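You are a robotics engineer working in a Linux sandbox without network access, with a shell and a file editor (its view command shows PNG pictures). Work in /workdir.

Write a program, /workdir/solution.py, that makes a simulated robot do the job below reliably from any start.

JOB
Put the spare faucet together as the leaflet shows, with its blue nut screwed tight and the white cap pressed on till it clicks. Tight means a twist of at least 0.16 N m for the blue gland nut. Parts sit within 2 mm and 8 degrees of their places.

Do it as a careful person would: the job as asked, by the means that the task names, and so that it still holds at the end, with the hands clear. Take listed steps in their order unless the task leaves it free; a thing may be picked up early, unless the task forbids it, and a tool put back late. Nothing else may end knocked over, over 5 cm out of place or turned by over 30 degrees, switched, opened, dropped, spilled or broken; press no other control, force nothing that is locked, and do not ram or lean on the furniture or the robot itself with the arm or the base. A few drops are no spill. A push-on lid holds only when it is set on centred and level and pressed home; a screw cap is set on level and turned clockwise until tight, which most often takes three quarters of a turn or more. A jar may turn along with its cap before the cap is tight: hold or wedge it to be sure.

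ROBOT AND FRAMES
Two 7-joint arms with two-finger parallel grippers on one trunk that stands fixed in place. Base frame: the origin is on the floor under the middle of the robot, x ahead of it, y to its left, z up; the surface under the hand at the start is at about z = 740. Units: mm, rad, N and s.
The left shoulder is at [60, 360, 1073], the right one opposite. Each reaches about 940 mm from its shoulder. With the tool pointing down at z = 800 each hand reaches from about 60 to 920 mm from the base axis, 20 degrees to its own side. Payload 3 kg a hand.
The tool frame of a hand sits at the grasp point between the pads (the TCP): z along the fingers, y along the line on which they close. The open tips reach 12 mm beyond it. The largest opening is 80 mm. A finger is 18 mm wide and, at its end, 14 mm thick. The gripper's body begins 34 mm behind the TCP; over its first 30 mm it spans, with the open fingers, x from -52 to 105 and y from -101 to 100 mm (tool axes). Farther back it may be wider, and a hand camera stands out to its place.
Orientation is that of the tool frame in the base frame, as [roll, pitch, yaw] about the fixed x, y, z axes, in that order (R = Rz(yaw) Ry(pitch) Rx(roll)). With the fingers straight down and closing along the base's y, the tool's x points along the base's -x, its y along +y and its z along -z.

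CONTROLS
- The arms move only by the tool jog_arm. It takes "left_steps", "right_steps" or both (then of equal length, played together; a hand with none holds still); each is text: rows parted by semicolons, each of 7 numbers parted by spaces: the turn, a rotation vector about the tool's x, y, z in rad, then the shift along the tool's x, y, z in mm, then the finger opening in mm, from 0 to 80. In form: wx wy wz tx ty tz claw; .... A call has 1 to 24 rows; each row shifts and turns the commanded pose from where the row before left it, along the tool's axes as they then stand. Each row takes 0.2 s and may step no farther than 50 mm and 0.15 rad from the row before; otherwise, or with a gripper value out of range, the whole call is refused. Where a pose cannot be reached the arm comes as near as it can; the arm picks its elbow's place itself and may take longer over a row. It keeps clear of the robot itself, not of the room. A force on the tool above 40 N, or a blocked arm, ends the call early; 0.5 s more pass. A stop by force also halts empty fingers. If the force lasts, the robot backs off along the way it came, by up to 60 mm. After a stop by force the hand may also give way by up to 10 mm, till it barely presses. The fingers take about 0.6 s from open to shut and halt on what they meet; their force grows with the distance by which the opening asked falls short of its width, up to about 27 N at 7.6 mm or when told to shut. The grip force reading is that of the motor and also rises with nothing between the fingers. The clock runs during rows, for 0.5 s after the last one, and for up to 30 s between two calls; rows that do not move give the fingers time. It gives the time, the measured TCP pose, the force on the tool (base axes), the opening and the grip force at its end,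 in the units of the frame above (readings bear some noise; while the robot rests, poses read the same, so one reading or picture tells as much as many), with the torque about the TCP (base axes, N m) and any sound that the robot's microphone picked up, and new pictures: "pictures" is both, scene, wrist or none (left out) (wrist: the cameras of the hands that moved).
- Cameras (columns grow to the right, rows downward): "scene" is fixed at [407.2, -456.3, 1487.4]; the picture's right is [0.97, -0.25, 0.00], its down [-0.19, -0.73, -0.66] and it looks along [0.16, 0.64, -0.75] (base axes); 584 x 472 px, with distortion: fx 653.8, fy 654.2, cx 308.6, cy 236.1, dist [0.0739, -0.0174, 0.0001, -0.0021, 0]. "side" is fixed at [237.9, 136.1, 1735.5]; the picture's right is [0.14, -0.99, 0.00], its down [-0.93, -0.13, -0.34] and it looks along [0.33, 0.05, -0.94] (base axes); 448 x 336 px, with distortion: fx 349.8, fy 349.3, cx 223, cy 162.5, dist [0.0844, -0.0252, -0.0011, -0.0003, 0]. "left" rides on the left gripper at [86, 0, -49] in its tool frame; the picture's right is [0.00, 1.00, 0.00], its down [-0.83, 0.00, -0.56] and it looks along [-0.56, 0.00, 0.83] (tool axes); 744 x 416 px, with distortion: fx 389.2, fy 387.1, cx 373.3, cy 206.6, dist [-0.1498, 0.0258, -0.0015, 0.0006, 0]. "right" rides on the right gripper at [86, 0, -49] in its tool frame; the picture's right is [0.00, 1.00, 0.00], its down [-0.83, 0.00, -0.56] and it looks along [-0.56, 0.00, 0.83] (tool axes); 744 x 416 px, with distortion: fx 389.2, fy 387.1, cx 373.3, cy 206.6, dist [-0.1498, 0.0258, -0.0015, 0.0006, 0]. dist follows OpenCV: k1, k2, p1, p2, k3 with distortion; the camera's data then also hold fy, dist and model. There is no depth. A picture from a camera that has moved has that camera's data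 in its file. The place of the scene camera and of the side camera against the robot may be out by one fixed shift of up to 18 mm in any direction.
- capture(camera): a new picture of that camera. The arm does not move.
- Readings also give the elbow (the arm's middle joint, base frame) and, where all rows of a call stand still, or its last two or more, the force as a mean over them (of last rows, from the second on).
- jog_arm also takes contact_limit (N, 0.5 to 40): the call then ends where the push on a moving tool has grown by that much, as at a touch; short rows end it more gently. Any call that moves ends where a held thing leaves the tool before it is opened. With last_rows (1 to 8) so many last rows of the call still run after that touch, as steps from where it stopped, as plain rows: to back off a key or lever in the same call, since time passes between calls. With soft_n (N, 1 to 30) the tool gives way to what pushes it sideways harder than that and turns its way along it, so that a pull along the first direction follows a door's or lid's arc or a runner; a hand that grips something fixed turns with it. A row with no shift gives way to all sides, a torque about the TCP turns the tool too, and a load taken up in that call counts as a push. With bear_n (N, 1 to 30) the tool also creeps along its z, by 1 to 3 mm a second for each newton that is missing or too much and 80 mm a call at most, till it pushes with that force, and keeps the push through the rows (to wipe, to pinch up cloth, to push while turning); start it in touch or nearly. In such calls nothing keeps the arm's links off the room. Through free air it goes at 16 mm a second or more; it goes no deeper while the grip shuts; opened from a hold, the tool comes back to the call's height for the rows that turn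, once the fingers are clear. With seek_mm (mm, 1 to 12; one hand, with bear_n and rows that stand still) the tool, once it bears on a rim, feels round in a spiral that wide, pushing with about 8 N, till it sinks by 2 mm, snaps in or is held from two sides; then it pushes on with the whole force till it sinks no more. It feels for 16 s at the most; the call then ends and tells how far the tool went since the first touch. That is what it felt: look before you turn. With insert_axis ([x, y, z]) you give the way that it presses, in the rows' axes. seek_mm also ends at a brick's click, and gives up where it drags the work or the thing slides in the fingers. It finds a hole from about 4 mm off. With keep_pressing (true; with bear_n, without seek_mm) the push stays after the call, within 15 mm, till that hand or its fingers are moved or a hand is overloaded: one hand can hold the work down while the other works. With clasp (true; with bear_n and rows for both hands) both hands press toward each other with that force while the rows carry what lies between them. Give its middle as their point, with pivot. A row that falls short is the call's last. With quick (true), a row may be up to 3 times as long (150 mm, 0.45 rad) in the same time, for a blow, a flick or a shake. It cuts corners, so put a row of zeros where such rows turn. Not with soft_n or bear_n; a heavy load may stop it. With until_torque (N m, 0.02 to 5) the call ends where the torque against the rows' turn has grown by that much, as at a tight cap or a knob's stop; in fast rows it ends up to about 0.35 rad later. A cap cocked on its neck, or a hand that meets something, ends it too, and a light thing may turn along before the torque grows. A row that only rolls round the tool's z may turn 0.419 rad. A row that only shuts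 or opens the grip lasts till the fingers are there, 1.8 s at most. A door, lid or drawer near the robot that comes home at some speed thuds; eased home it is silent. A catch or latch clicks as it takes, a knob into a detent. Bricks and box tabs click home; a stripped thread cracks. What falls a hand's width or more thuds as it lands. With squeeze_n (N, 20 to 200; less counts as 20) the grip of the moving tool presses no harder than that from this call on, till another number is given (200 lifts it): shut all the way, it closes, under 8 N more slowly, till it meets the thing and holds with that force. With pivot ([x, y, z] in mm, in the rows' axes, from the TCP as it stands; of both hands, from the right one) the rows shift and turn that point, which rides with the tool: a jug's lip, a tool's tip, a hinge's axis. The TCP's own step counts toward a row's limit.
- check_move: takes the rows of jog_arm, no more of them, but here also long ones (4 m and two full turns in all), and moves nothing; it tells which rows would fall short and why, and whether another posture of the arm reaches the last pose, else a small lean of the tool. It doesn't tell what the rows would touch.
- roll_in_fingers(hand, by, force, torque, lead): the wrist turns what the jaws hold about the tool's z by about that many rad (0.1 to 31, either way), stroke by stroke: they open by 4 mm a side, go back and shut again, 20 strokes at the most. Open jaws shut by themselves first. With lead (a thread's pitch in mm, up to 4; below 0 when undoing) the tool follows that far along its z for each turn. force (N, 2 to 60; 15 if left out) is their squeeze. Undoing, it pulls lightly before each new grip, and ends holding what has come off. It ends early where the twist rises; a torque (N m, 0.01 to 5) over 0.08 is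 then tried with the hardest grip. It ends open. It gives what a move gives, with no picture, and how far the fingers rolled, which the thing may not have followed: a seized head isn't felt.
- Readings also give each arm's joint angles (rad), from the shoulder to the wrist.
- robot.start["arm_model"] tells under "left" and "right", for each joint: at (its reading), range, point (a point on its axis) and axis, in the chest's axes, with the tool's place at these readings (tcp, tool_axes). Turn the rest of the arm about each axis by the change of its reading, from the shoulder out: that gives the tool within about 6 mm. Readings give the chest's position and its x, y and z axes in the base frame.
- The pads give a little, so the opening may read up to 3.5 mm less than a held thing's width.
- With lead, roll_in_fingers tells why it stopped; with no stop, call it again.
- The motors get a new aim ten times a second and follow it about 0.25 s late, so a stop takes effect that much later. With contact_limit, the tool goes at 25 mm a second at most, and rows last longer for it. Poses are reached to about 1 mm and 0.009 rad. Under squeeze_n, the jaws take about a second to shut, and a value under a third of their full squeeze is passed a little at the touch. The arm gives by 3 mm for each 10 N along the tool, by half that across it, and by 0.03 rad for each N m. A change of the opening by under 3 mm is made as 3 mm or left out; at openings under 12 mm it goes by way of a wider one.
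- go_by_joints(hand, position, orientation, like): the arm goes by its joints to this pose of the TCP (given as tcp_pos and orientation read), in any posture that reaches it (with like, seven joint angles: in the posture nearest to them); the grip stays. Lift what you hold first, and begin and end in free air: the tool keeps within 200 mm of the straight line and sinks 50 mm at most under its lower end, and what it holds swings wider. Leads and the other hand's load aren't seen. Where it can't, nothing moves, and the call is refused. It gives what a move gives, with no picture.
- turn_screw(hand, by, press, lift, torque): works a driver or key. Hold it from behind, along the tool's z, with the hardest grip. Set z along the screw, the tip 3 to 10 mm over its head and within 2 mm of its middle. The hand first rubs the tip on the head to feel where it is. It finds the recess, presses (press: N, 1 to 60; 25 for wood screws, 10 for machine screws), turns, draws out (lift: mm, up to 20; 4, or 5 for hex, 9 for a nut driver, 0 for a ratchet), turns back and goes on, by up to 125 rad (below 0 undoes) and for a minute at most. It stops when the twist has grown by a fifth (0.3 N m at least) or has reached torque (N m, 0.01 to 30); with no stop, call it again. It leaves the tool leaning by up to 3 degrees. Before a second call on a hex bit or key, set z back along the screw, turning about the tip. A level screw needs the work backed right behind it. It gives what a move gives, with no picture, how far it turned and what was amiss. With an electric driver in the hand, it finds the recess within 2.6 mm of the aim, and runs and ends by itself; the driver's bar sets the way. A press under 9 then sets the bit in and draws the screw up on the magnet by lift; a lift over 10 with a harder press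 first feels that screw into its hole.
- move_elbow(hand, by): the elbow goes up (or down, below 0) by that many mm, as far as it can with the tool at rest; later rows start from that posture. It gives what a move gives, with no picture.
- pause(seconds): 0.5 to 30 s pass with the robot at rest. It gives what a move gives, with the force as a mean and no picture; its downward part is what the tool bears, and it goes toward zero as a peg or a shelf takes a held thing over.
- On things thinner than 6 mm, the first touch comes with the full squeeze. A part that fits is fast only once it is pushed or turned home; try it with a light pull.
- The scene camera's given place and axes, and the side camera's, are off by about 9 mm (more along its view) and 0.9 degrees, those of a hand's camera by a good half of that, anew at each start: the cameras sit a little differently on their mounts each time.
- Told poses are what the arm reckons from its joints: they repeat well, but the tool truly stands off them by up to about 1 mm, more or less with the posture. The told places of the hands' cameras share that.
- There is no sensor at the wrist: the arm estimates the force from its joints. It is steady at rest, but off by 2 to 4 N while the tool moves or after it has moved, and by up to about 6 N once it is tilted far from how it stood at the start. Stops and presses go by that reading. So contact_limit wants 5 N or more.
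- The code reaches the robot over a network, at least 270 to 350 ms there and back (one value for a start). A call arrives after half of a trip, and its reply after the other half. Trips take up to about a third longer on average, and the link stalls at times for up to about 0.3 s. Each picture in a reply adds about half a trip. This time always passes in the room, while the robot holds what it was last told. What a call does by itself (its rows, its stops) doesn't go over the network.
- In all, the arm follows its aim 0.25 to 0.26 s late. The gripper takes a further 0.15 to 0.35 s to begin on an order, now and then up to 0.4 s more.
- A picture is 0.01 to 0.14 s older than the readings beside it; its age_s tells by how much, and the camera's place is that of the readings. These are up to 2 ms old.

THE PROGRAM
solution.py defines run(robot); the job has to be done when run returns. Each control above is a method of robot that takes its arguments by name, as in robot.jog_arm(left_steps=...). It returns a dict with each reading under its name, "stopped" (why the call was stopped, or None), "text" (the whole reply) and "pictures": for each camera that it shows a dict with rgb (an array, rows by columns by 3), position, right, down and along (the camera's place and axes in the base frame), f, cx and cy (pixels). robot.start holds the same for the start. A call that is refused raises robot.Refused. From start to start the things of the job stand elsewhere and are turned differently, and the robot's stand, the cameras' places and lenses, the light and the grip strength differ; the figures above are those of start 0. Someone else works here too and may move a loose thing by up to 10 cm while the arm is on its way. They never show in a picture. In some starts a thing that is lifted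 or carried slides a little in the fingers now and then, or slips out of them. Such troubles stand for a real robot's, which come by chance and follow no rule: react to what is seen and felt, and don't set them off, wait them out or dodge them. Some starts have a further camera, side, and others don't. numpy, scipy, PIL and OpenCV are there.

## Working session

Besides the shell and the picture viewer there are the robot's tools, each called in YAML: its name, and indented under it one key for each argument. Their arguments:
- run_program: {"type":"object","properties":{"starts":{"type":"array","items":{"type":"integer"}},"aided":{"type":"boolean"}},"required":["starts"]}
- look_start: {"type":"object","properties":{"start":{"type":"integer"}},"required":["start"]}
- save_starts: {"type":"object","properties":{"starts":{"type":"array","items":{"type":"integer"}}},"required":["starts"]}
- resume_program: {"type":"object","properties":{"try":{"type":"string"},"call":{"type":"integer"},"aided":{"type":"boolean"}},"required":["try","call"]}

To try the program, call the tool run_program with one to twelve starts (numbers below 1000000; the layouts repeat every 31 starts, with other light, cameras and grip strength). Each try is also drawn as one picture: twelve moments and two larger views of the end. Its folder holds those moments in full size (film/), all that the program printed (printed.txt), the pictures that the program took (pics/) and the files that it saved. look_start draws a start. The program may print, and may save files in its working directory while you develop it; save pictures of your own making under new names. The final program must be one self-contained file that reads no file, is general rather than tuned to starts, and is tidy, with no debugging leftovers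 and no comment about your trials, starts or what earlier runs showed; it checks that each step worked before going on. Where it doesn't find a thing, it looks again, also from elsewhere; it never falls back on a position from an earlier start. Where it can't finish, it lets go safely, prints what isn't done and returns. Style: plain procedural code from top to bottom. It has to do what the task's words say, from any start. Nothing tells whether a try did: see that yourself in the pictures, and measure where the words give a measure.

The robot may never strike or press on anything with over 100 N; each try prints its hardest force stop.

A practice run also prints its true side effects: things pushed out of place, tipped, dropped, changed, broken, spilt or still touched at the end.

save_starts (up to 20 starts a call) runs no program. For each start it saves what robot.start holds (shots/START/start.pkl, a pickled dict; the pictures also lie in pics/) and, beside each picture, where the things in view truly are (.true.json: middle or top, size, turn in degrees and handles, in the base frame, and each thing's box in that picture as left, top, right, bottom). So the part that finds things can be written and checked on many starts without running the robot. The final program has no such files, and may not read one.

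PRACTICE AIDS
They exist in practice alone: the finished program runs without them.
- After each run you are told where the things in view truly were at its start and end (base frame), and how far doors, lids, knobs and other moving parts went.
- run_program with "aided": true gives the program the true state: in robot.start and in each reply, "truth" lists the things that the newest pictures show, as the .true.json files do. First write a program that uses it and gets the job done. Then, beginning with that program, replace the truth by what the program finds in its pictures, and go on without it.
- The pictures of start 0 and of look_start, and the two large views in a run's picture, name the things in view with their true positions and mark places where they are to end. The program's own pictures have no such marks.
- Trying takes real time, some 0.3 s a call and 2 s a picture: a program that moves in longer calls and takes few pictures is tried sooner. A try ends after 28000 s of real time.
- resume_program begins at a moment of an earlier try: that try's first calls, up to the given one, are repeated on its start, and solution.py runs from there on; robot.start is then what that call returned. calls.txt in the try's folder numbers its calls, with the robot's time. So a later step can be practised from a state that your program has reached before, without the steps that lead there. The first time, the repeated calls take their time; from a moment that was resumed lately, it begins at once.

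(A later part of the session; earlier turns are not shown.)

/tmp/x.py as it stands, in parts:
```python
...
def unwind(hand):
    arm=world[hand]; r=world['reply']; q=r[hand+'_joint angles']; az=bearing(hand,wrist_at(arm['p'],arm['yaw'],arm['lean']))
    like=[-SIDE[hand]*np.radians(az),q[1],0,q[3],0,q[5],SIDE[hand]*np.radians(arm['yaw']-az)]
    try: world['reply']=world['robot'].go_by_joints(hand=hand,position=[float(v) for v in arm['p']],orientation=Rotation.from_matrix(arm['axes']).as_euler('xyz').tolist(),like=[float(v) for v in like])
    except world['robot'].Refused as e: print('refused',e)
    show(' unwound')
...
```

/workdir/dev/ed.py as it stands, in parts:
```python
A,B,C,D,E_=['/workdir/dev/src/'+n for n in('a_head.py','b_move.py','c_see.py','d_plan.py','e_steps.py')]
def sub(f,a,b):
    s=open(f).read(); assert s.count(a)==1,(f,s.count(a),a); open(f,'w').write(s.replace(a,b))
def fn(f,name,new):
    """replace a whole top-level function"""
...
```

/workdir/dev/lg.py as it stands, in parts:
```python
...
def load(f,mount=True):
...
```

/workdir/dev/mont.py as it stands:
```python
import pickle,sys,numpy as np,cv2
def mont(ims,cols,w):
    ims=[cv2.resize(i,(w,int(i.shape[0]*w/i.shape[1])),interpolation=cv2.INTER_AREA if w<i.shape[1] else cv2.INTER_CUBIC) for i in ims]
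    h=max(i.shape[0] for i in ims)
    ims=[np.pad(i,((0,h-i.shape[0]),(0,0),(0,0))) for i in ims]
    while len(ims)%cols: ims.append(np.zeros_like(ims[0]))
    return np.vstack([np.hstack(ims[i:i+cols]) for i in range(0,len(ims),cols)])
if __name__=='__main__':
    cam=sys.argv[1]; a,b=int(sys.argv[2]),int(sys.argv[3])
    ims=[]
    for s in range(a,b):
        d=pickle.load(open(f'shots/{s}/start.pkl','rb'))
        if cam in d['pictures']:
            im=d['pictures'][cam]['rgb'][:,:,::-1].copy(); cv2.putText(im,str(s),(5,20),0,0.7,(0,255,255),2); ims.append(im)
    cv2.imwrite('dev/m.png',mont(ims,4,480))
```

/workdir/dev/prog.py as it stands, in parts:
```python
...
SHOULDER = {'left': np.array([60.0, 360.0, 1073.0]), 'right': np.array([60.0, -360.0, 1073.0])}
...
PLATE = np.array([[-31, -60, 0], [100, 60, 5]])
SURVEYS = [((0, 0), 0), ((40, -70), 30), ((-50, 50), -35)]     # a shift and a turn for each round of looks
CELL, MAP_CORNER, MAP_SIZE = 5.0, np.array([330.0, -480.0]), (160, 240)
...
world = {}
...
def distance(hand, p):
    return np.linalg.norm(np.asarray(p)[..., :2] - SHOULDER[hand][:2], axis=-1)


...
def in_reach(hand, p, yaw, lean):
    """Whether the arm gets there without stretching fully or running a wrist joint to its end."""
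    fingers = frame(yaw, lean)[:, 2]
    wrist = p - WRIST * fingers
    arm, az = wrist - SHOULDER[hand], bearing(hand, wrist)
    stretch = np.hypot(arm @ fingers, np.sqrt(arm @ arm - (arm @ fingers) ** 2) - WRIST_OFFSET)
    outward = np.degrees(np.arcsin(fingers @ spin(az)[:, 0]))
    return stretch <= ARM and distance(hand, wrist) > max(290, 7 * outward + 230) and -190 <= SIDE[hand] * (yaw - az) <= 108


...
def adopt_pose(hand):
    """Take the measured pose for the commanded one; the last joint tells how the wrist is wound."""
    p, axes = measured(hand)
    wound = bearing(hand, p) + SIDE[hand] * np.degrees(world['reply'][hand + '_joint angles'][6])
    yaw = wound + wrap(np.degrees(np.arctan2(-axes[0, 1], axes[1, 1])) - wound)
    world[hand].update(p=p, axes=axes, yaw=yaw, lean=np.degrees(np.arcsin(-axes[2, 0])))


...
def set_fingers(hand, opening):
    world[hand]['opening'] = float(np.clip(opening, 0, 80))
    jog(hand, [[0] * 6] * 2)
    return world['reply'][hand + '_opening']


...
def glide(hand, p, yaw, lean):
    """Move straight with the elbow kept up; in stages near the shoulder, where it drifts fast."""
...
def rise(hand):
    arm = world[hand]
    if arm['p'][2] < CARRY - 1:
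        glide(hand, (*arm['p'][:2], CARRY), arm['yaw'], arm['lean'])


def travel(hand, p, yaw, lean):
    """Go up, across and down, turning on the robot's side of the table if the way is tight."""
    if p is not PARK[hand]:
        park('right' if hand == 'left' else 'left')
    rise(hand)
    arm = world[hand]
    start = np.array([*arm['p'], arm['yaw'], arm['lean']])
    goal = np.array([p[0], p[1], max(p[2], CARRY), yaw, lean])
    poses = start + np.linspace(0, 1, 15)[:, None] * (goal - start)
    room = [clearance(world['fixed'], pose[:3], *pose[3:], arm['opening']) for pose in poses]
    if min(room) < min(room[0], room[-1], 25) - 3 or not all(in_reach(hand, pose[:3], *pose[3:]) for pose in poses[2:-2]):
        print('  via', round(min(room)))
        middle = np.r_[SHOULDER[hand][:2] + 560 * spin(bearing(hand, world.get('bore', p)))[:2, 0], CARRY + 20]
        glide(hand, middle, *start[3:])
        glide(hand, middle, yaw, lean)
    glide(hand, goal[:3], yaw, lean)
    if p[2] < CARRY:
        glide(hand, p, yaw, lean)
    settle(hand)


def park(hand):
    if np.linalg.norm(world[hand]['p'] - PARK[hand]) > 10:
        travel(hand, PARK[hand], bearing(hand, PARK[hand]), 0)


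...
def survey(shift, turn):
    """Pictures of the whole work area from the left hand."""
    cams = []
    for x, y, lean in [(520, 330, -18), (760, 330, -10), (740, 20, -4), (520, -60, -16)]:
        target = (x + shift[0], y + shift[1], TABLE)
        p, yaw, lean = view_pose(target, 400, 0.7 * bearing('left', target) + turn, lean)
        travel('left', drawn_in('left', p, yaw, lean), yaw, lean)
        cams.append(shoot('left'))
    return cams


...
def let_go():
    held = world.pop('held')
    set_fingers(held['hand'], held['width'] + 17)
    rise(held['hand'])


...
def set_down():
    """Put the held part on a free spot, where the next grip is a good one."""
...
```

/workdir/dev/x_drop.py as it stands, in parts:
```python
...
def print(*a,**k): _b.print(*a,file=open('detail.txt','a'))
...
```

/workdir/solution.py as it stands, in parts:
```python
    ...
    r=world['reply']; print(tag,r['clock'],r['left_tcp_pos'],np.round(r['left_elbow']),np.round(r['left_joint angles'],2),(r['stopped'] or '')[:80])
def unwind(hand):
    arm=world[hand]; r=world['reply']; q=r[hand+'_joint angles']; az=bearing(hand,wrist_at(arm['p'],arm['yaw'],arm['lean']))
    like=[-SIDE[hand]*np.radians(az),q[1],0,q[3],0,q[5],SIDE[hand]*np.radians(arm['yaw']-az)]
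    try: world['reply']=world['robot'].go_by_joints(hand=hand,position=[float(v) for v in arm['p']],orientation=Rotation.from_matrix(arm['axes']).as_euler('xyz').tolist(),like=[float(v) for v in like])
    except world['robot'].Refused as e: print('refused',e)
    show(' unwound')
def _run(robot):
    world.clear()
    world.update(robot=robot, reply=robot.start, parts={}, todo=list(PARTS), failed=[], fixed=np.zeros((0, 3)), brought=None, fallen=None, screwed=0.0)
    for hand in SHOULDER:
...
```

```bash
cd /workdir; cat dev/src/e_steps.py; cat dev/wrap.py; cat dev/x_drop.py; cat dev/build.sh; cat dev/ed.py
```

```text
# ---------------------------------------------------------------- fitting a part

def tcp_for(height, yaw):
    """The TCP that puts the held part's foot on the bore's axis, that high over the rim."""
    return on_axis(height) - frame(yaw, world['lean']) @ world['held']['offset']


def press(force, **options):
    """Push down with this force; returns how far the hand sank and what was heard."""
    before = measured('left')[0][2]
    jog('left', [[0] * 6] * 6, bear_n=force, **options)
    adopt_pose('left')
    return before - world['left']['p'][2], world['reply'].get('heard') or ''


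def put_on(name):
    """Bring the held part down the bore's axis, as far as it goes or the fingers can follow it."""
    hand, part = 'left', PARTS[name]
    top = 0 if 'spindle' in world['todo'] else SPINDLE_TOP
    goal = -4 if name == 'nut' else max(part['seat'], 0.8 - part['tips'])
    yaw = fitting_yaw(name, world['held']['turned'])
    travel(hand, tcp_for(top + 12, yaw), yaw, world['lean'])
    debug_shot(hand)
    move_exactly(hand, tcp_for(top + 2, yaw))
    aim = tcp_for(goal, yaw)
    move(hand, aim - (0, 0, 0 if goal > part['seat'] and name != 'nut' else 2), step=1.5, contact_limit=7)
    short = measured(hand)[0][2] - aim[2]
    print(name, 'short', round(short, 1)) if abs(short) > 1.5 else None
    for _ in range(2):
        if short > 2.5:
            short -= press(8, seek_mm=3)[0]
            print('  after seek', round(short, 1))
    if short > (2.5 if top == 0 and name != 'spindle' else 7):
        raise Trouble('it does not go in')
    if name == 'cap' and not any('snap' in press(force)[1] for force in (14, 20, 26)):
        raise Trouble('it did not click')
    let_go()


def look_at_faucet(back, height, turn=0):
    """A picture from this far beside the bore's axis and this high over the rim, or the nearest in reach."""
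    hand = 'left'
    az = bearing(hand, world['bore'])
    for nearer, yaw in itertools.product(range(0, 200, 4), (turn, az + 45, az + 80)):
        p = on_axis(height) - spin(yaw) @ (back, 0, 0) - frame(yaw, 0) @ eye(hand) - spin(az) @ (nearer, 0, 0)
        if in_reach(hand, p, yaw, 0):
            travel(hand, p, yaw, 0)
            return shoot(hand)
    raise Trouble('the faucet is out of reach')


def lever_error():
    """How far the lever's handle points off the spout, or None if there is no handle."""
    direction, width = direction_of([look_at_faucet(90, 160)], 'blue', 52, PARTS['lever']['seat'] + 5)
    print('lever', round(direction, 1), round(width, 1)) if abs(direction) < 178 or not 14 < width < 19 else None
    return wrap(direction - world['spout']) if 10 < width < 25 else None


def shows_top(cam, name):
    """Whether the picture of the faucet shows the part's top where it belongs."""
    part, away = PARTS[name], heading(cam, world['bore'])
    radius, _, top = part['drums'][0]
    if name == 'strainer':
        points = np.vstack([arc(r, 1.5, away, 80)[0] for r in (3, 5, 7)])
    else:
        points = arc(0.8 * radius, top, away + 180 * (part['seat'] > -15), 70)[0]
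    tones = sample(cam['tones'], project(cam, points + on_axis(part['seat'])))
    rim = sample(cam['tones'], project(cam, arc(16.3, 0, away, 110)[0] + world['bore']))
    light = tones[:, 0] - np.median(rim[:, 0])
    matches = {'strainer': light > -1.25, 'seat ring': light < -1.2, 'disc': light > -0.8}
    share = np.mean(matches.get(name, colour_masks(tones)[part['colour']]))
    print('  seen', name, round(share, 2), np.round(np.median(light), 2)) if share < 0.9 else None
    return share > 0.6


def seen_in_place(name):
    if name == 'lever':
        return lever_error() is not None
    view = (30, 125) if PARTS[name]['seat'] < -15 else (60, 140)
    return any(shows_top(look_at_faucet(*view, turn), name) for turn in (0, -50))


def align_disc():
    """Turn the disc in the bore under one finger, until its windows lie across the spout."""
    hand, finger, top = 'left', np.array([0, -22, TIP]), PARTS['disc']['seat'] + 11
    for allowed in (3, 3, 4, 5, 6):
        windows = disc_windows(look_at_faucet(30, 125), on_axis(PARTS['disc']['seat']), 9)
        error = wrap(windows - world['spout'] - 90, 180)
        print('  disc', round(error, 1))
        if abs(error) < allowed:
            return
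        world[hand]['opening'] = 30
        yaw = bearing(hand, world['bore']) + 20
        p = on_axis(top) - frame(yaw, world['lean']) @ finger
        travel(hand, p + (0, 0, 25), yaw, world['lean'])
        lower(hand, p + (0, 0, 3))
        press(6)
        twist = world[hand]['axes'].T @ (0, 0, -np.radians(np.clip(1.2 * error, -40, 40)) / 6)
        jog(hand, [[*twist, 0, 0, 0]] * 6, bear_n=6, pivot=finger.tolist())
        adopt_pose(hand)
    raise Trouble('its windows do not lie across the spout')


def seat_spindle():
    """Press the parts home through the spindle, whose height tells if they all lie flat."""
    hand, top = 'left', on_axis(SPINDLE_TOP + TIP)
    world[hand]['opening'] = 0
    travel(hand, top + (0, 0, 14), 0, world['lean'])
    move(hand, top - (0, 0, 3), step=1.5, contact_limit=7)
    for force in (12, 25):
        press(force)
        high = world[hand]['p'][2] - top[2]
        print('  spindle high', round(high, 1)) if not -1.6 < high < 0 else None
        if high < 1.8:
            break
    move_exactly(hand, top + (0, 0, 14))
    if abs(high) > 2.5:
        raise Trouble('the parts in the bore do not lie flat')
    square_spindle()


def square_spindle():
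    """Shut the fingers on the spindle's square, which turns it, and set it in line with the spout."""
    hand, p, yaw = 'left', on_axis(PARTS['lever']['seat'] + 3 + TIP), wrap(world['spout'], 90)
    set_fingers(hand, 24)
    lower(hand, p)
    for turn in (0, 30, -30):
        move_exactly(hand, p, yaw + turn)
        width = set_fingers(hand, 0)
        if abs(width - SQUARE) < 1:
            move(hand, p, yaw)
        set_fingers(hand, 24)
        if abs(width - SQUARE) < 1:
            return
    raise Trouble('the spindle could not be turned')


def screw_nut():
    """Turn the nut down by quarter turns, until twice in a row it holds against more twist than is asked for."""
    hand, lean = 'left', world['lean']
    p, yaw = on_axis(over_tips(lean)), bearing(hand, world['bore']) + 45
    world[hand]['opening'] = 54
    travel(hand, p + (0, 0, 25), yaw, lean)
    lower(hand, p)
    held = 0
    for _ in range(20):
        move_exactly(hand, p, yaw, lean)
        set_fingers(hand, 0)
        stopped = move(hand, p - (0, 0, 1), yaw - 90, until_torque=0.3)
        turned = yaw - world[hand]['yaw']
        world['screwed'] += turned
        held = held + 1 if stopped and turned < 20 else 0
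        set_fingers(hand, 54)
        if held == 2:
            break
    print('  nut', round(world['screwed']), held)
    if held < 2 or world['screwed'] < 800:
        raise Trouble('the nut did not run down and tighten')


def straighten_lever():
    """Shut the fingers on the handle over the spout until it points along it."""
    hand = 'left'
    for allowed in (3, 4, 6):
        error = lever_error()
        if error is None:
            break
        if abs(error) < allowed:
            return
        world[hand]['opening'] = 70
        p = on_axis(PARTS['lever']['seat'] - 2 + TIP) + 45 * spin(world['spout'])[:, 0]
        travel(hand, p + (0, 0, 25), wrap(world['spout'], 180), 0)
        lower(hand, p)
        set_fingers(hand, 14)
        set_fingers(hand, 40)
    raise Trouble('the lever does not point along the spout')


FINISH = {'disc': align_disc, 'spindle': seat_spindle, 'nut': screw_nut, 'lever': straighten_lever, 'cap': straighten_lever}


def recover():
    """Get the hands free and up after a step that failed. The part in question has to be found anew."""
    for name in world['todo'][:1]:
        world['parts'].pop(name, None)
    if 'held' in world:
        hand = world['held']['hand']
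        rise(hand)
        if world['reply'][hand + '_opening'] > world['held']['width'] - 5:
            set_down()
        else:
            let_go()
    for hand in SHOULDER:
        rise(hand)


def persist(step, tries):
    """Do the step with the first of these arguments, and with the next whenever it fails."""
    for arguments in tries:
        try:
            return step(*arguments)
        except Trouble as trouble:
            reason = trouble
            print(f'{world["todo"][0]}: {trouble}')
            recover()
    raise Lost(reason)


def fit(name):
    """Fetch the part and put it on, unless a try that was cut short has left it in its place."""
    if name not in world['parts'] and world['brought'] == name and seen_in_place(name):
        return
    for _ in range(6):
        if take(name):
            break
        set_down()
    else:
        raise Trouble('it could not be brought to lie as needed')
    world['brought'] = name
    put_on(name)
    if not seen_in_place(name):
        world['brought'] = None
        raise Trouble('it is not in its place')


def prepare(shift, turn):
    """Find the faucet, the parts and what is in the way."""
    cams = survey(shift, turn)
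    rough = max((spot_bore(cam) for cam in cams), key=lambda spot: spot[0])[1]
    p, yaw, lean = view_pose(rough, 260, bearing('left', rough), 0)
    travel('left', drawn_in('left', p, yaw, lean), yaw, lean)
    bore, close = calibrate('left', np.r_[spot_bore(shoot('left'))[1], 0], measure_bore)
    world['bore'] = bore[:3]
    world['spout'], width = direction_of(close, 'brass', 45, -30)
    if not 8 < width < 50:
        raise Trouble('the spout was not seen')
    world['faucet'] = np.vstack(faucet_pieces())
    cams = [mounted(cam, world['left']['mount']) for cam in cams]
    note_parts(cams)
    map_obstacles(cams)
    aslant = bearing('left', bore) + 46
    world['lean'] = next((lean for lean in range(20) if in_reach('left', on_axis(CARRY - RIM), aslant, lean)), 20)


def run(robot):
    world.clear()
    world.update(robot=robot, reply=robot.start, parts={}, todo=list(PARTS), failed=[], fixed=np.zeros((0, 3)),
                 brought=None, fallen=None, screwed=0.0)
    for hand in SHOULDER:
        world[hand] = dict(opening=80.0, mount=np.zeros(6))
        adopt_pose(hand)
    try:
        persist(prepare, SURVEYS)
        for name in PARTS:
            persist(fit, [[name]] * 8)
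            if name in FINISH:
                persist(FINISH[name], [[]] * 3)
            world['todo'].remove(name)
            fitted = dict(pose=np.r_[on_axis(PARTS[name]['seat']), world['spout']], tipped=0)
            world['fixed'] = np.vstack([world['fixed'], part_points(name, fitted)[::2]])
    except (Trouble, Lost, robot.Refused) as trouble:
        print(f'Not done: {", ".join(world["todo"])} ({trouble})')
    try:
        recover()
        for hand in ('right', 'left'):
            park(hand)
    except (Trouble, robot.Refused) as trouble:
        print(f'The hands could not be moved clear ({trouble})')




# ======== development logging (not part of the program)
import pickle as _pickle, sys as _sys, time as _time
_KEY={'strainer':'strainer','seat ring':'seat ring','disc':'valve disc','spindle':'spindle','packing ring':'packing','nut':'gland','lever':'faucet lever','cap':'lever cap'}
_log={'n':0,'truth':{}}
class _Spy:
    def __init__(s,r): s.r=r; s.start=r.start; s.Refused=r.Refused
    def __getattr__(s,k):
        f=getattr(s.r,k)
        def g(**kw):
            r=f(**kw); _log['call']=_log.get('call',0)+1
            if isinstance(r,dict) and 'left_tcp_pos' in r and k!='capture':
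                h='right' if 'right_steps' in kw or kw.get('hand')=='right' else 'left'; fr=_sys._getframe(1); st=[]
                while fr and fr.f_code.co_name!='run': st.append(fr.f_code.co_name); fr=fr.f_back
                A=Rotation.from_euler('xyz',r[h+'_orientation']).as_matrix()
                open('log.txt','a').write(f"{_log['call']} {r['clock']} {'<'.join(st[1:5])} {h[0]} {r[h+'_tcp_pos']} y{np.degrees(np.arctan2(-A[0,1],A[1,1])):.1f} l{np.degrees(np.arcsin(-A[2,0])):.1f} F{r[h+'_contact_force']} Tz{r[h+'_wrist_torque'][2]} o{r[h+'_opening']} e{np.round(r[h+'_elbow']).astype(int)} { {a:b for a,b in kw.items() if 'steps' not in a} or ''} {r.get('heard') or ''} {(r.get('stopped') or '')[:110]}\n")
            if k=='capture':
                fr=_sys._getframe(2); fr=fr.f_back if fr.f_code.co_name=='debug_shot' else fr; h=kw['camera']; tag=fr.f_code.co_name; name=world['todo'][0].replace(' ','') if world.get('todo') else 'end'
                for t in r.get('truth',[]): _log['truth'][t['name']]=t
                p=dict(r['pictures'][h]); p['rgb']=cv2.imencode('.png',p['rgb'])[1]
                W={q:world[q] for q in ('held','bore','lean','spout','parts','todo','fallen') if q in world}
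                _log['n']+=1
                _pickle.dump(dict(pic=p,hand=h,arm=dict(world[h]),reply={a:b for a,b in world['reply'].items() if a not in('pictures','arm_model','truth')},truth=r.get('truth'),world=W),open(f"p{_log['n']:03d}_{name}_{tag}.pkl",'wb'))
                if 'held' in world and r.get('truth'):
                    H=world['held']; t=[t for t in r['truth'] if _KEY[H['name']] in t['name']]
                    if t:
                        t=t[0]; P,A=measured(h); c=np.array(t['centre'],float)
                        if H['name']=='lever': c-=28.5*spin(t['yaw'])[:,0]
                        c[2]-=t['size'][2]/2 if t['tilt']<1 else PARTS[H['name']]['drums'][-1][2]/2
                        e=(c-P)@A-H['offset']
                        if (np.abs(e).max()>1.9 or t['tilt']>2) and not H['tipped']: print('   ~slid',H['name'],tag,_log['n'],np.round(e,1),'tilt',t['tilt'],'yaw',round(wrap(t['yaw']-world[h]['yaw']-H['turned'])))
            elif isinstance(r,dict):
                if k=='move_elbow': _log['el']=_log.get('el',0)+1; False and print('   ~elbow',world['reply'][kw['hand']+'_elbow'],r[kw['hand']+'_elbow'],r['stopped'],round(r['clock']-world['reply']['clock'],1),np.round(np.array(r[kw['hand']+'_tcp_pos'])-world['reply'][kw['hand']+'_tcp_pos'],1))
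                if r.get('heard'): print('   ~heard',r['heard'],r['clock'])
                if r.get('stopped') and 'as much as was asked' not in r['stopped'] and 'torque grew' not in r['stopped'] and 'it sank' not in r['stopped'] and k=='jog_arm': print('   ~stop',r['clock'],r['stopped'][:150],r['left_tcp_pos'],r['left_opening'])
                _log['elbow']=max(_log.get('elbow',(0,0)),(round(r['left_elbow'][1]),r['clock'])); _log['q7']=max(_log.get('q7',0),abs(r['left_joint angles'][6]) if k=='jog_arm' else 0)
            return r
        return g
def debug_shot(hand): shoot(hand)
_run=run; _choose=choose_grip; _prepare=prepare
def choose_grip(name):
    c=_choose(name)
    if not c or 'held' in world: return c
    k=(name,c['hand'],c['lean'],c['direct'],round(c['yaw']/8),round(c['p'][0]/20))
    k=(name,c['hand'],c['lean'],c['direct'],round(c['yaw']/25),round(c['p'][0]/50))
    if k!=_log.get('c') and (not c['direct'] or c['room']<8): print('  plan',name,c['hand'][0],round(c['yaw']),round(c['lean']),'' if c['direct'] else f"relay {c['release']} w{c['width']}",f"r{c['room']:.0f}"*bool(c['room']<15),*np.round(world['parts'][name]['pose'][[0,1,3]]).astype(int),world['parts'][name]['tipped'] or '')
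    _log['c']=k; return c
def prepare(*a):
    _prepare(*a); print('prepared',np.round(world['bore'][:2],1),round(world['spout'],1),'lean',world['lean'],'missing',[n for n in PARTS if n not in world['parts']])
    _pickle.dump({k:v for k,v in world.items() if k not in('robot','reply')},open('world.pkl','wb'))
def run(robot):
    t=_time.process_time()
    try: _run(_Spy(robot))
    finally: print('END',_log.get('el'),'elbow',_log.get('elbow'),'q7',_log.get('q7'),'cpu',round(_time.process_time()-t),'pics',_log['n'],'todo',world.get('todo'))

import builtins as _b
def print(*a,**k): _b.print(*a,file=open('detail.txt','a'))
def _say(*a): _b.print(*a); print('#',*a)
def _truth(name):
    t=_log['truth']; t=[v for k,v in t.items() if _KEY[name] in k]
    return t[0] if t else None
def _fetch(name):
    for k in range(6):
        if take(name): return k
        set_down()
    raise Trouble('it could not be brought to lie as needed')
def _run(robot):
    world.clear()
    world.update(robot=robot, reply=robot.start, parts={}, todo=list(PARTS), failed=[], fixed=np.zeros((0, 3)), brought=None, fallen=None, screwed=0.0)
    for hand in SHOULDER:
        world[hand] = dict(opening=80.0, mount=np.zeros(6)); adopt_pose(hand)
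    persist(prepare, SURVEYS)
    rng=np.random.default_rng(int(world['bore'][0]*1000))
    for name in _NAMES:
        world['todo']=[name]+[n for n in PARTS if n!=name]; world['fallen']=None; line=name+':'
        for k in range(_DROPS+1):
            n0=_log['n']
            try:
                persist(_fetch,[[name]]*4); t=_truth(name)
                good=t['tilt']<10 or (t['tilt']>170 and name in('seat ring','disc','packing ring'))
                if k: line+=f" {'ok' if good else 'WRONG'}({_log['n']-n0})"
            except (Lost,Trouble) as e:
                line+=f" FAIL p{n0} {e}"; world['parts'].pop(name,None); break
            if k==_DROPS: set_down(); break
            try:
                h='left'; arm=world[h]; a=arm['p'].copy(); b=on_axis(CARRY-RIM); f=min(1,max(0,rng.uniform(-0.3,1.05))); p=a+f*(b-a)+(0,0,rng.uniform(-60,0)*(f==0))
                lean=arm['lean']+rng.uniform(0,30); move(h,p+(0,0,10),None,lean)
                arm['opening']=world['held']['width']+17; move(h,p+np.r_[rng.normal(0,12,2),10])
            except Trouble as e: print('real slip',e)
            world.pop('held',None); world['parts'].pop(name,None); set_fingers('left',60)
            _log['truth'].clear(); shoot('left'); p,yaw,lean=view_pose(np.r_[p[:2],TABLE],400,bearing('left',p),-10); travel('left',drawn_in('left',p,yaw,lean),yaw,lean); shoot('left'); t=_truth(name)
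            line+=' | '+(f"{np.round(np.array(t['centre'])-on_axis(-105)).astype(int).tolist()} t{t['tilt']}" if t else '?')
        _say(line)
#!/bin/bash
cd /workdir; cat dev/src/[a-z]_*.py > dev/prog.py
if [ "$1" = final ]; then cp dev/prog.py solution.py; else cat dev/prog.py dev/wrap.py $2 > solution.py; fi
python -c "import ast;ast.parse(open('solution.py').read())"; wc -l solution.py
A,B,C,D,E_=['/workdir/dev/src/'+n for n in('a_head.py','b_move.py','c_see.py','d_plan.py','e_steps.py')]
def sub(f,a,b):
    s=open(f).read(); assert s.count(a)==1,(f,s.count(a),a); open(f,'w').write(s.replace(a,b))
def fn(f,name,new):
    """replace a whole top-level function"""
    import re
    s=open(f).read(); m=re.search(r'^def '+name+r'\(.*?(?=^\S|\Z)',s[s.index('def '+name+'('):],re.S|re.M)
    i=s.index('def '+name+'('); j=re.search(r'\n\n\n(?=\S)|\Z',s[i:]).start()+i
    tail=s[j:]
    if not new: tail=tail.lstrip('\n')
    open(f,'w').write(s[:i]+new.strip('\n')+(tail if tail or not new else '\n\n\n'))
```

```bash
cd /workdir; cat > /tmp/e.py <<'EOF'
import sys; sys.path.insert(0,'/workdir/dev')
from ed import *
sub(B,"""        glide(hand, middle, *start[3:])
        glide(hand, middle, yaw, lean)
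""","""        glide(hand, middle, start[3], 0)
        glide(hand, middle, yaw, 0)
""")
sub(B,'''def park(hand):''','''def unwind(hand):
    """Go back to the first posture by the joints, as straight moves cannot bring a flipped wrist back."""
    start = world['robot'].start
    world['reply'] = world['robot'].go_by_joints(hand=hand, position=start[hand + '_tcp_pos'],
                                                 orientation=start[hand + '_orientation'], like=start[hand + '_joint angles'])
    adopt_pose(hand)


def park(hand):''')
sub(C,"[(520, 330, -18), (760, 330, -10), (740, 20, -4), (520, -60, -16)]","[(740, 20, -4), (760, 330, -10), (520, 330, -18), (520, -60, -16)]")
sub(A,"((-50, 50), -35)","((-50, 0), -35)")
EOF
python /tmp/e.py; ls runs | tail; grep -n "fell short" -B3 runs/043*259*/detail.txt | head -30; cat dev/lg.py | head -60
```

```text
041_start266
042_start251
042_start255
042_start256
042_start257
042_start266
042_start273
043_start258
043_start259
044_start258
import sys,glob,pickle,os; sys.path.insert(0,'/workdir/dev')
import prog
from prog import *
from mont import mont
KEY={'strainer':'strainer','seat ring':'seat ring','disc':'valve disc','spindle':'spindle','packing ring':'packing','nut':'gland','lever':'faucet lever','cap':'lever cap'}
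NAME={k.replace(' ',''):k for k in KEY}
class _R:
    def capture(s,camera): return {'pictures':{camera:s.p}}
_rb=_R()
def load(f,mount=True):
    d=pickle.load(open(f,'rb')); p=dict(d['pic']); p['rgb']=cv2.imdecode(p['rgb'],-1); h=d['hand']
    world['robot']=_rb; _rb.p=p; world[h]=dict(d['arm']); world['reply']=d['reply']
    world.pop('held',None); world['fallen']=None; world['spout']=180; world['todo']=list(PARTS); world.update(d['world'])
    if 'bore' in world: world['faucet']=np.vstack(faucet_pieces())
    if 'wood' not in world[h]:
        w=pickle.load(open(os.path.dirname(f)+'/world.pkl','rb'))
        if 'wood' in w[h]: world[h]['wood']=w[h]['wood']
    cam=shoot(h); d['rgb']=p['rgb']; d['cam']=cam
    b=os.path.basename(f)[:-4].split('_',2); d['name']=NAME.get(b[1]); d['tag']=b[2]; d['n']=int(b[0][1:])
    return d
def true(d,name):
    t=[t for t in d['truth'] or [] if KEY[name] in t['name']]
    return t[0] if t else None
def true_pose(d,name):
    t=true(d,name)
    if not t: return None
    c=np.array(t['centre'],float)
    if name=='lever': c-=28.5*spin(t['yaw'])[:,0]
    return np.r_[c[:2],t['foot_top_z'][0],t['yaw']]
def spots(cam): return {m['name']:m for m in sorted(prog.spot_parts(cam),key=lambda m:m['score'])}
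def tile(d,centre=None,half=110,size=400,label='',marks=(),gamma=0.75):
    im=d['rgb'][:,:,::-1]
    if centre is None: k=size/744; o=np.zeros(2); out=cv2.resize(im,None,fx=k,fy=k,interpolation=cv2.INTER_AREA)
    else:
        k=size/(2*half); o=np.asarray(centre)-half
        out=cv2.warpAffine(im,np.array([[k,0,-k*o[0]],[0,k,-k*o[1]]]),(size,size),flags=cv2.INTER_CUBIC)
    out=(255*(out/255.)**gamma).astype(np.uint8)
    for pts,col in marks:
        for q in np.reshape(pts,(-1,2)): cv2.circle(out,tuple(int(v) for v in np.clip((q-o)*k*8,-1e5,1e5)),10,col,-1,cv2.LINE_AA,3)
    out=np.ascontiguousarray(out[::-1,::-1]); cv2.putText(out,label,(4,16),0,0.5,(0,255,255),1,cv2.LINE_AA); return out
def save(ims,cols): cv2.imwrite('/workdir/dev/m.png',mont(ims,cols,ims[0].shape[1]))
if __name__=='__main__':
    run=glob.glob(f'/workdir/runs/{sys.argv[1]}*')[0]; cols=int(sys.argv[2]); ims=[]
    for n in sys.argv[3:]:
        for f in sorted(glob.glob(f'{run}/p{int(n):03d}*' if n.isdigit() else f'{run}/p*{n}*')):
            d=load(f); ims.append(tile(d,size=1900//cols,label=os.path.basename(f)[:-4]))
    save(ims,cols)
```

```bash
cd /workdir; ls runs/044_start258; cat runs/044_start258/printed.txt | tail -20; grep -n "fell short" runs/04*/detail.txt runs/04*/printed.txt | head; cat /tmp/x.py | head -50
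```

```text
calls.txt
film
film.png
log.txt
pics
printed.txt
solution.py
a 21.8 [505.8, -130.2, 1035.8] [ 257.  233. 1301.] [ 0.4   0.57  0.5   1.4  -0.05  1.42  0.85] 
b 24.2 [476.1, 82.9, 1036.6] [ 150.  315. 1384.] [0.06 0.06 0.5  2.05 0.07 1.32 0.3 ] 
 unwound 25.9 [476.0, 83.2, 1035.5] [ 148.  311. 1384.] [0.28 0.06 0.28 2.05 0.08 1.32 0.29] 
c 28.4 [446.6, 296.2, 1036.0] [  58.  354. 1400.] [ 0.12 -0.26  0.08  2.41 -0.06  1.28 -0.26] 
 unwound 29.6 [446.5, 295.5, 1035.8] [  59.  358. 1400.] [ 0.18 -0.26  0.02  2.41 -0.08  1.28 -0.24] 
d 31.1 [436.7, 370.8, 1034.9] [  41.  367. 1399.] [ 0.11 -0.31 -0.06  2.47 -0.17  1.27 -0.42] 
 unwound 32.3 [436.8, 370.7, 1035.0] [  41.  355. 1399.] [-0.02 -0.31  0.06  2.47 -0.14  1.26 -0.44] 
e 36.0 [620.2, 250.0, 940.1] [ 213.  339. 1361.] [ 0.07  0.24  0.13  2.12 -0.04  0.79 -1.35] 
f 41.2 [670.1, 255.1, 940.0] [ 236.  345. 1348.] [ 0.07  0.32  0.02  2.06 -2.34  0.1  -0.74] 
g 42.7 [738.1, 300.6, 931.4] [ 284.  360. 1310.] [ 0.    0.5  -0.01  1.8  -2.34 -0.01 -0.8 ] 
h 44.0 [760.4, 347.1, 926.1] [ 300.  387. 1292.] [-0.13  0.58  0.06  1.68 -2.43 -0.06 -0.79] 
i 51.2 [599.8, 200.0, 925.2] [ 230.  385. 1351.] [-0.42  0.33  0.6   2.15  0.54  0.8  -1.98] 
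 unwound 52.4 [600.2, 199.7, 925.2] [ 230.  380. 1351.] [-0.37  0.32  0.56  2.15  0.56  0.81 -2.  ] 
j 53.5 [600.2, 199.9, 925.2] [ 230.  380. 1351.] [-0.37  0.32  0.56  2.15  0.56  0.81 -2.  ] 
END 4 elbow (387, 44.0) q7 2.0 cpu 0 pics 0 todo ['strainer', 'seat ring', 'disc', 'spindle', 'packing ring', 'nut', 'lever', 'cap']
runs/043_start258/detail.txt:35:nut: the arm fell short of its aim
runs/043_start258/detail.txt:36:# nut: | [129, 177, 8] t180 FAIL p201 the arm fell short of its aim
runs/043_start258/detail.txt:37:lever: the arm fell short of its aim
runs/043_start258/detail.txt:38:# lever: FAIL p210 the arm fell short of its aim
runs/043_start258/detail.txt:39:cap: the arm fell short of its aim
runs/043_start258/detail.txt:40:# cap: FAIL p210 the arm fell short of its aim
runs/043_start258/printed.txt:6:nut: | [129, 177, 8] t180 FAIL p201 the arm fell short of its aim
runs/043_start258/printed.txt:7:lever: FAIL p210 the arm fell short of its aim
runs/043_start258/printed.txt:8:cap: FAIL p210 the arm fell short of its aim

def show(tag):
    r=world['reply']; print(tag,r['clock'],r['left_tcp_pos'],np.round(r['left_elbow']),np.round(r['left_joint angles'],2),(r['stopped'] or '')[:80])
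def unwind(hand):
    arm=world[hand]; r=world['reply']; q=r[hand+'_joint angles']; az=bearing(hand,wrist_at(arm['p'],arm['yaw'],arm['lean']))
    like=[-SIDE[hand]*np.radians(az),q[1],0,q[3],0,q[5],SIDE[hand]*np.radians(arm['yaw']-az)]
    try: world['reply']=world['robot'].go_by_joints(hand=hand,position=[float(v) for v in arm['p']],orientation=Rotation.from_matrix(arm['axes']).as_euler('xyz').tolist(),like=[float(v) for v in like])
    except world['robot'].Refused as e: print('refused',e)
    show(' unwound')
def _run(robot):
    world.clear()
    world.update(robot=robot, reply=robot.start, parts={}, todo=list(PARTS), failed=[], fixed=np.zeros((0, 3)), brought=None, fallen=None, screwed=0.0)
    for hand in SHOULDER:
        world[hand] = dict(opening=80.0, mount=np.zeros(6)); adopt_pose(hand)
    park('right'); h='left'
    move(h,(667,-70,1018),9,-4); move(h,(506,-130,1036),-1,-16); show('a')
    move(h,(476,83,1036),-14,-17); show('b'); unwind(h)
    move(h,(447,296,1036),-27,-17); show('c'); unwind(h)
    move(h,(437,371,1035),-31,-18); show('d'); unwind(h)
    move(h,(620,250,940),-90,0); show('e'); move(h,(670,255,940),-180,-48); show('f'); move(h,(738,301,932)); show('g'); move(h,(760,348,925)); show('h')
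    try: move(h,(600,200,925),-100,32)
    except Trouble as e: print(e)
    show('i'); unwind(h)
    try: move(h,(600,200,925),-100,32)
    except Trouble as e: print(e)
    show('j')
```

```bash
cd /workdir; tail -22 runs/043_start258/log.txt | cut -c1-230; tail -3 runs/043_start258/calls.txt | cut -c1-200; python - <<'EOF'
import pickle,glob
for f in sorted(glob.glob('/workdir/runs/043_start258/p*.pkl'))[-4:]:
    d=pickle.load(open(f,'rb')); print(f[-30:],d['reply']['left_joint angles'],d['reply']['left_tcp_pos'])
EOF
```

```text
1164 1830.4 move<settle<travel<approach l [808.3, 348.0, 811.0] y-179.8 l-48.1 F[1.7, 0.9, 4.1] Tz-0.13 o60.9 e[ 359  399 1198]   
1165 1831.5 move<settle<travel<approach l [807.7, 349.3, 812.1] y-179.8 l-48.1 F[1.3, 0.8, 5.3] Tz-0.07 o60.9 e[ 359  400 1199]   
1166 1832.5 move<settle<travel<approach l [808.3, 347.8, 812.1] y-179.8 l-48.1 F[1.6, 1.7, 5.1] Tz-0.22 o60.9 e[ 359  399 1198]   
1168 1834.6 move<move_exactly<approach<take l [812.2, 347.1, 806.7] y-179.8 l-48.1 F[2.1, 1.2, 3.0] Tz-0.05 o60.9 e[ 362  398 1192]   
1169 1835.6 move<settle<move_exactly<approach l [812.4, 349.0, 807.1] y-179.8 l-48.1 F[1.6, 1.2, 3.0] Tz-0.12 o60.9 e[ 362  399 1191]   
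1170 1836.7 move<settle<move_exactly<approach l [813.0, 347.6, 806.7] y-179.9 l-48.1 F[2.5, 1.6, 2.6] Tz-0.11 o60.9 e[ 362  397 1190]   
1171 1837.8 move<settle<move_exactly<approach l [812.3, 349.1, 806.8] y-179.8 l-48.1 F[1.8, 1.0, 2.6] Tz0.07 o60.9 e[ 362  399 1191]   
1173 1840.1 move<take<_fetch<persist l [851.2, 348.0, 778.1] y-179.9 l-48.0 F[1.9, 0.3, 5.0] Tz0.03 o60.9 e[ 382  377 1125]   
1174 1842.2 move<lower<take<_fetch l [850.4, 348.1, 756.0] y-179.8 l-48.1 F[2.5, -1.3, 3.3] Tz0.0 o60.9 e[ 384  383 1110] {'contact_limit': 9}  
1175 1843.2 move<settle<lower<take l [851.7, 348.0, 757.3] y-179.8 l-48.1 F[1.4, -0.8, 2.6] Tz0.02 o60.9 e[ 384  381 1109]   
1176 1845.4 set_fingers<take<_fetch<persist l [851.6, 348.0, 757.0] y-179.8 l-48.1 F[1.5, -0.8, 2.7] Tz0.0 o44.0 e[ 384  381 1109]   
1178 1848.0 move<glide<rise<take l [851.3, 348.9, 925.1] y-179.8 l-48.1 F[1.9, 1.3, 3.3] Tz-0.16 o44.0 e[ 364  333 1189]   
1179 1850.0 move<glide<travel<set_down l [831.2, 353.3, 926.3] y-172.4 l-41.8 F[2.3, 0.4, 4.7] Tz-0.06 o44.0 e[ 368  316 1174]   
1180 1851.1 move<glide<travel<set_down l [830.8, 354.4, 927.1] y-172.5 l-41.4 F[0.9, 1.3, 2.6] Tz-0.12 o44.0 e[ 369  326 1173]   
1181 1852.8 move<glide<travel<set_down l [828.0, 355.7, 926.8] y-172.0 l-41.1 F[2.0, 0.2, 2.5] Tz0.05 o44.0 e[ 368  327 1176]   
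1182 1854.2 move<glide<travel<set_down l [827.0, 357.0, 928.8] y-171.5 l-40.9 F[1.2, 0.2, 2.5] Tz0.21 o44.0 e[ 368  328 1176]   
1183 1855.4 move<glide<travel<approach l [826.8, 356.5, 928.9] y-171.4 l-40.9 F[2.2, -0.4, 3.9] Tz0.34 o44.0 e[ 368  328 1177]   
1184 1857.1 move<glide<travel<set_down l [823.9, 356.9, 929.8] y-171.0 l-40.5 F[2.2, -1.1, 2.0] Tz0.14 o44.0 e[ 367  326 1180]   
1185 1859.6 move<glide<travel<approach l [819.2, 354.4, 930.4] y-169.0 l-40.3 F[1.7, 1.2, 3.4] Tz-0.04 o44.0 e[ 365  316 1182]   
1186 1860.7 move<glide<travel<approach l [818.0, 357.6, 931.4] y-168.1 l-40.1 F[1.1, -0.3, 1.0] Tz-0.01 o44.0 e[ 364  317 1183]   
1187 1862.2 move<glide<travel<set_down l [816.8, 356.9, 931.2] y-168.1 l-40.1 F[2.0, 1.5, 2.9] Tz-0.07 o44.0 e[ 363  316 1185]   
1188 1863.3 move<glide<travel<set_down l [814.9, 357.2, 930.0] y-167.6 l-39.9 F[0.1, -1.1, 3.3] Tz0.1 o44.0 e[ 363  315 1187]   
1186 1860.7 s jog_arm
1187 1862.2 s jog_arm
1188 1863.3 s jog_arm
_start258/p207_nut_inspect.pkl [0.243, 1.267, -0.48, 0.841, 0.518, 1.122, -0.162] [850.3, 347.8, 790.4]
start258/p208_nut_approach.pkl [-0.164, 0.923, 0.131, 1.398, -2.532, 0.016, -0.74] [808.3, 347.8, 812.1]
start258/p209_nut_approach.pkl [-0.162, 0.948, 0.127, 1.37, -2.525, 0.01, -0.749] [812.3, 349.1, 806.8]
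043_start258/p210_nut_take.pkl [-0.056, 1.204, -0.042, 1.026, -2.314, -0.103, -0.84] [851.6, 348.0, 757.0]
```

```bash
cd /workdir; cat > /tmp/e.py <<'EOF'
import sys; sys.path.insert(0,'/workdir/dev')
from ed import *
sub(B,"distance(hand, wrist) > max(290, 7 * outward + 230)","distance(hand, wrist) > 290 + 7 * max(0, outward)")
fn(E_,'recover','''
def recover():
    """Get the hands free and up after a step that failed. The part in question has to be found anew."""
    for name in world['todo'][:1]:
        world['parts'].pop(name, None)
    for hand in SHOULDER:
        opening = world['reply'][hand + '_opening']
        if 'held' not in world and opening > world[hand]['opening'] + 2:
            set_fingers(hand, opening + 10)
        rise(hand)
        if abs(world['reply'][hand + '_joint angles'][4]) > 1.8:
            unwind(hand)
    if 'held' in world:
        if world['reply'][world['held']['hand'] + '_opening'] > world['held']['width'] - 5:
            set_down()
        else:
            let_go()
''')
EOF
python /tmp/e.py; dev/build.sh
```

```text
1369 solution.py
```

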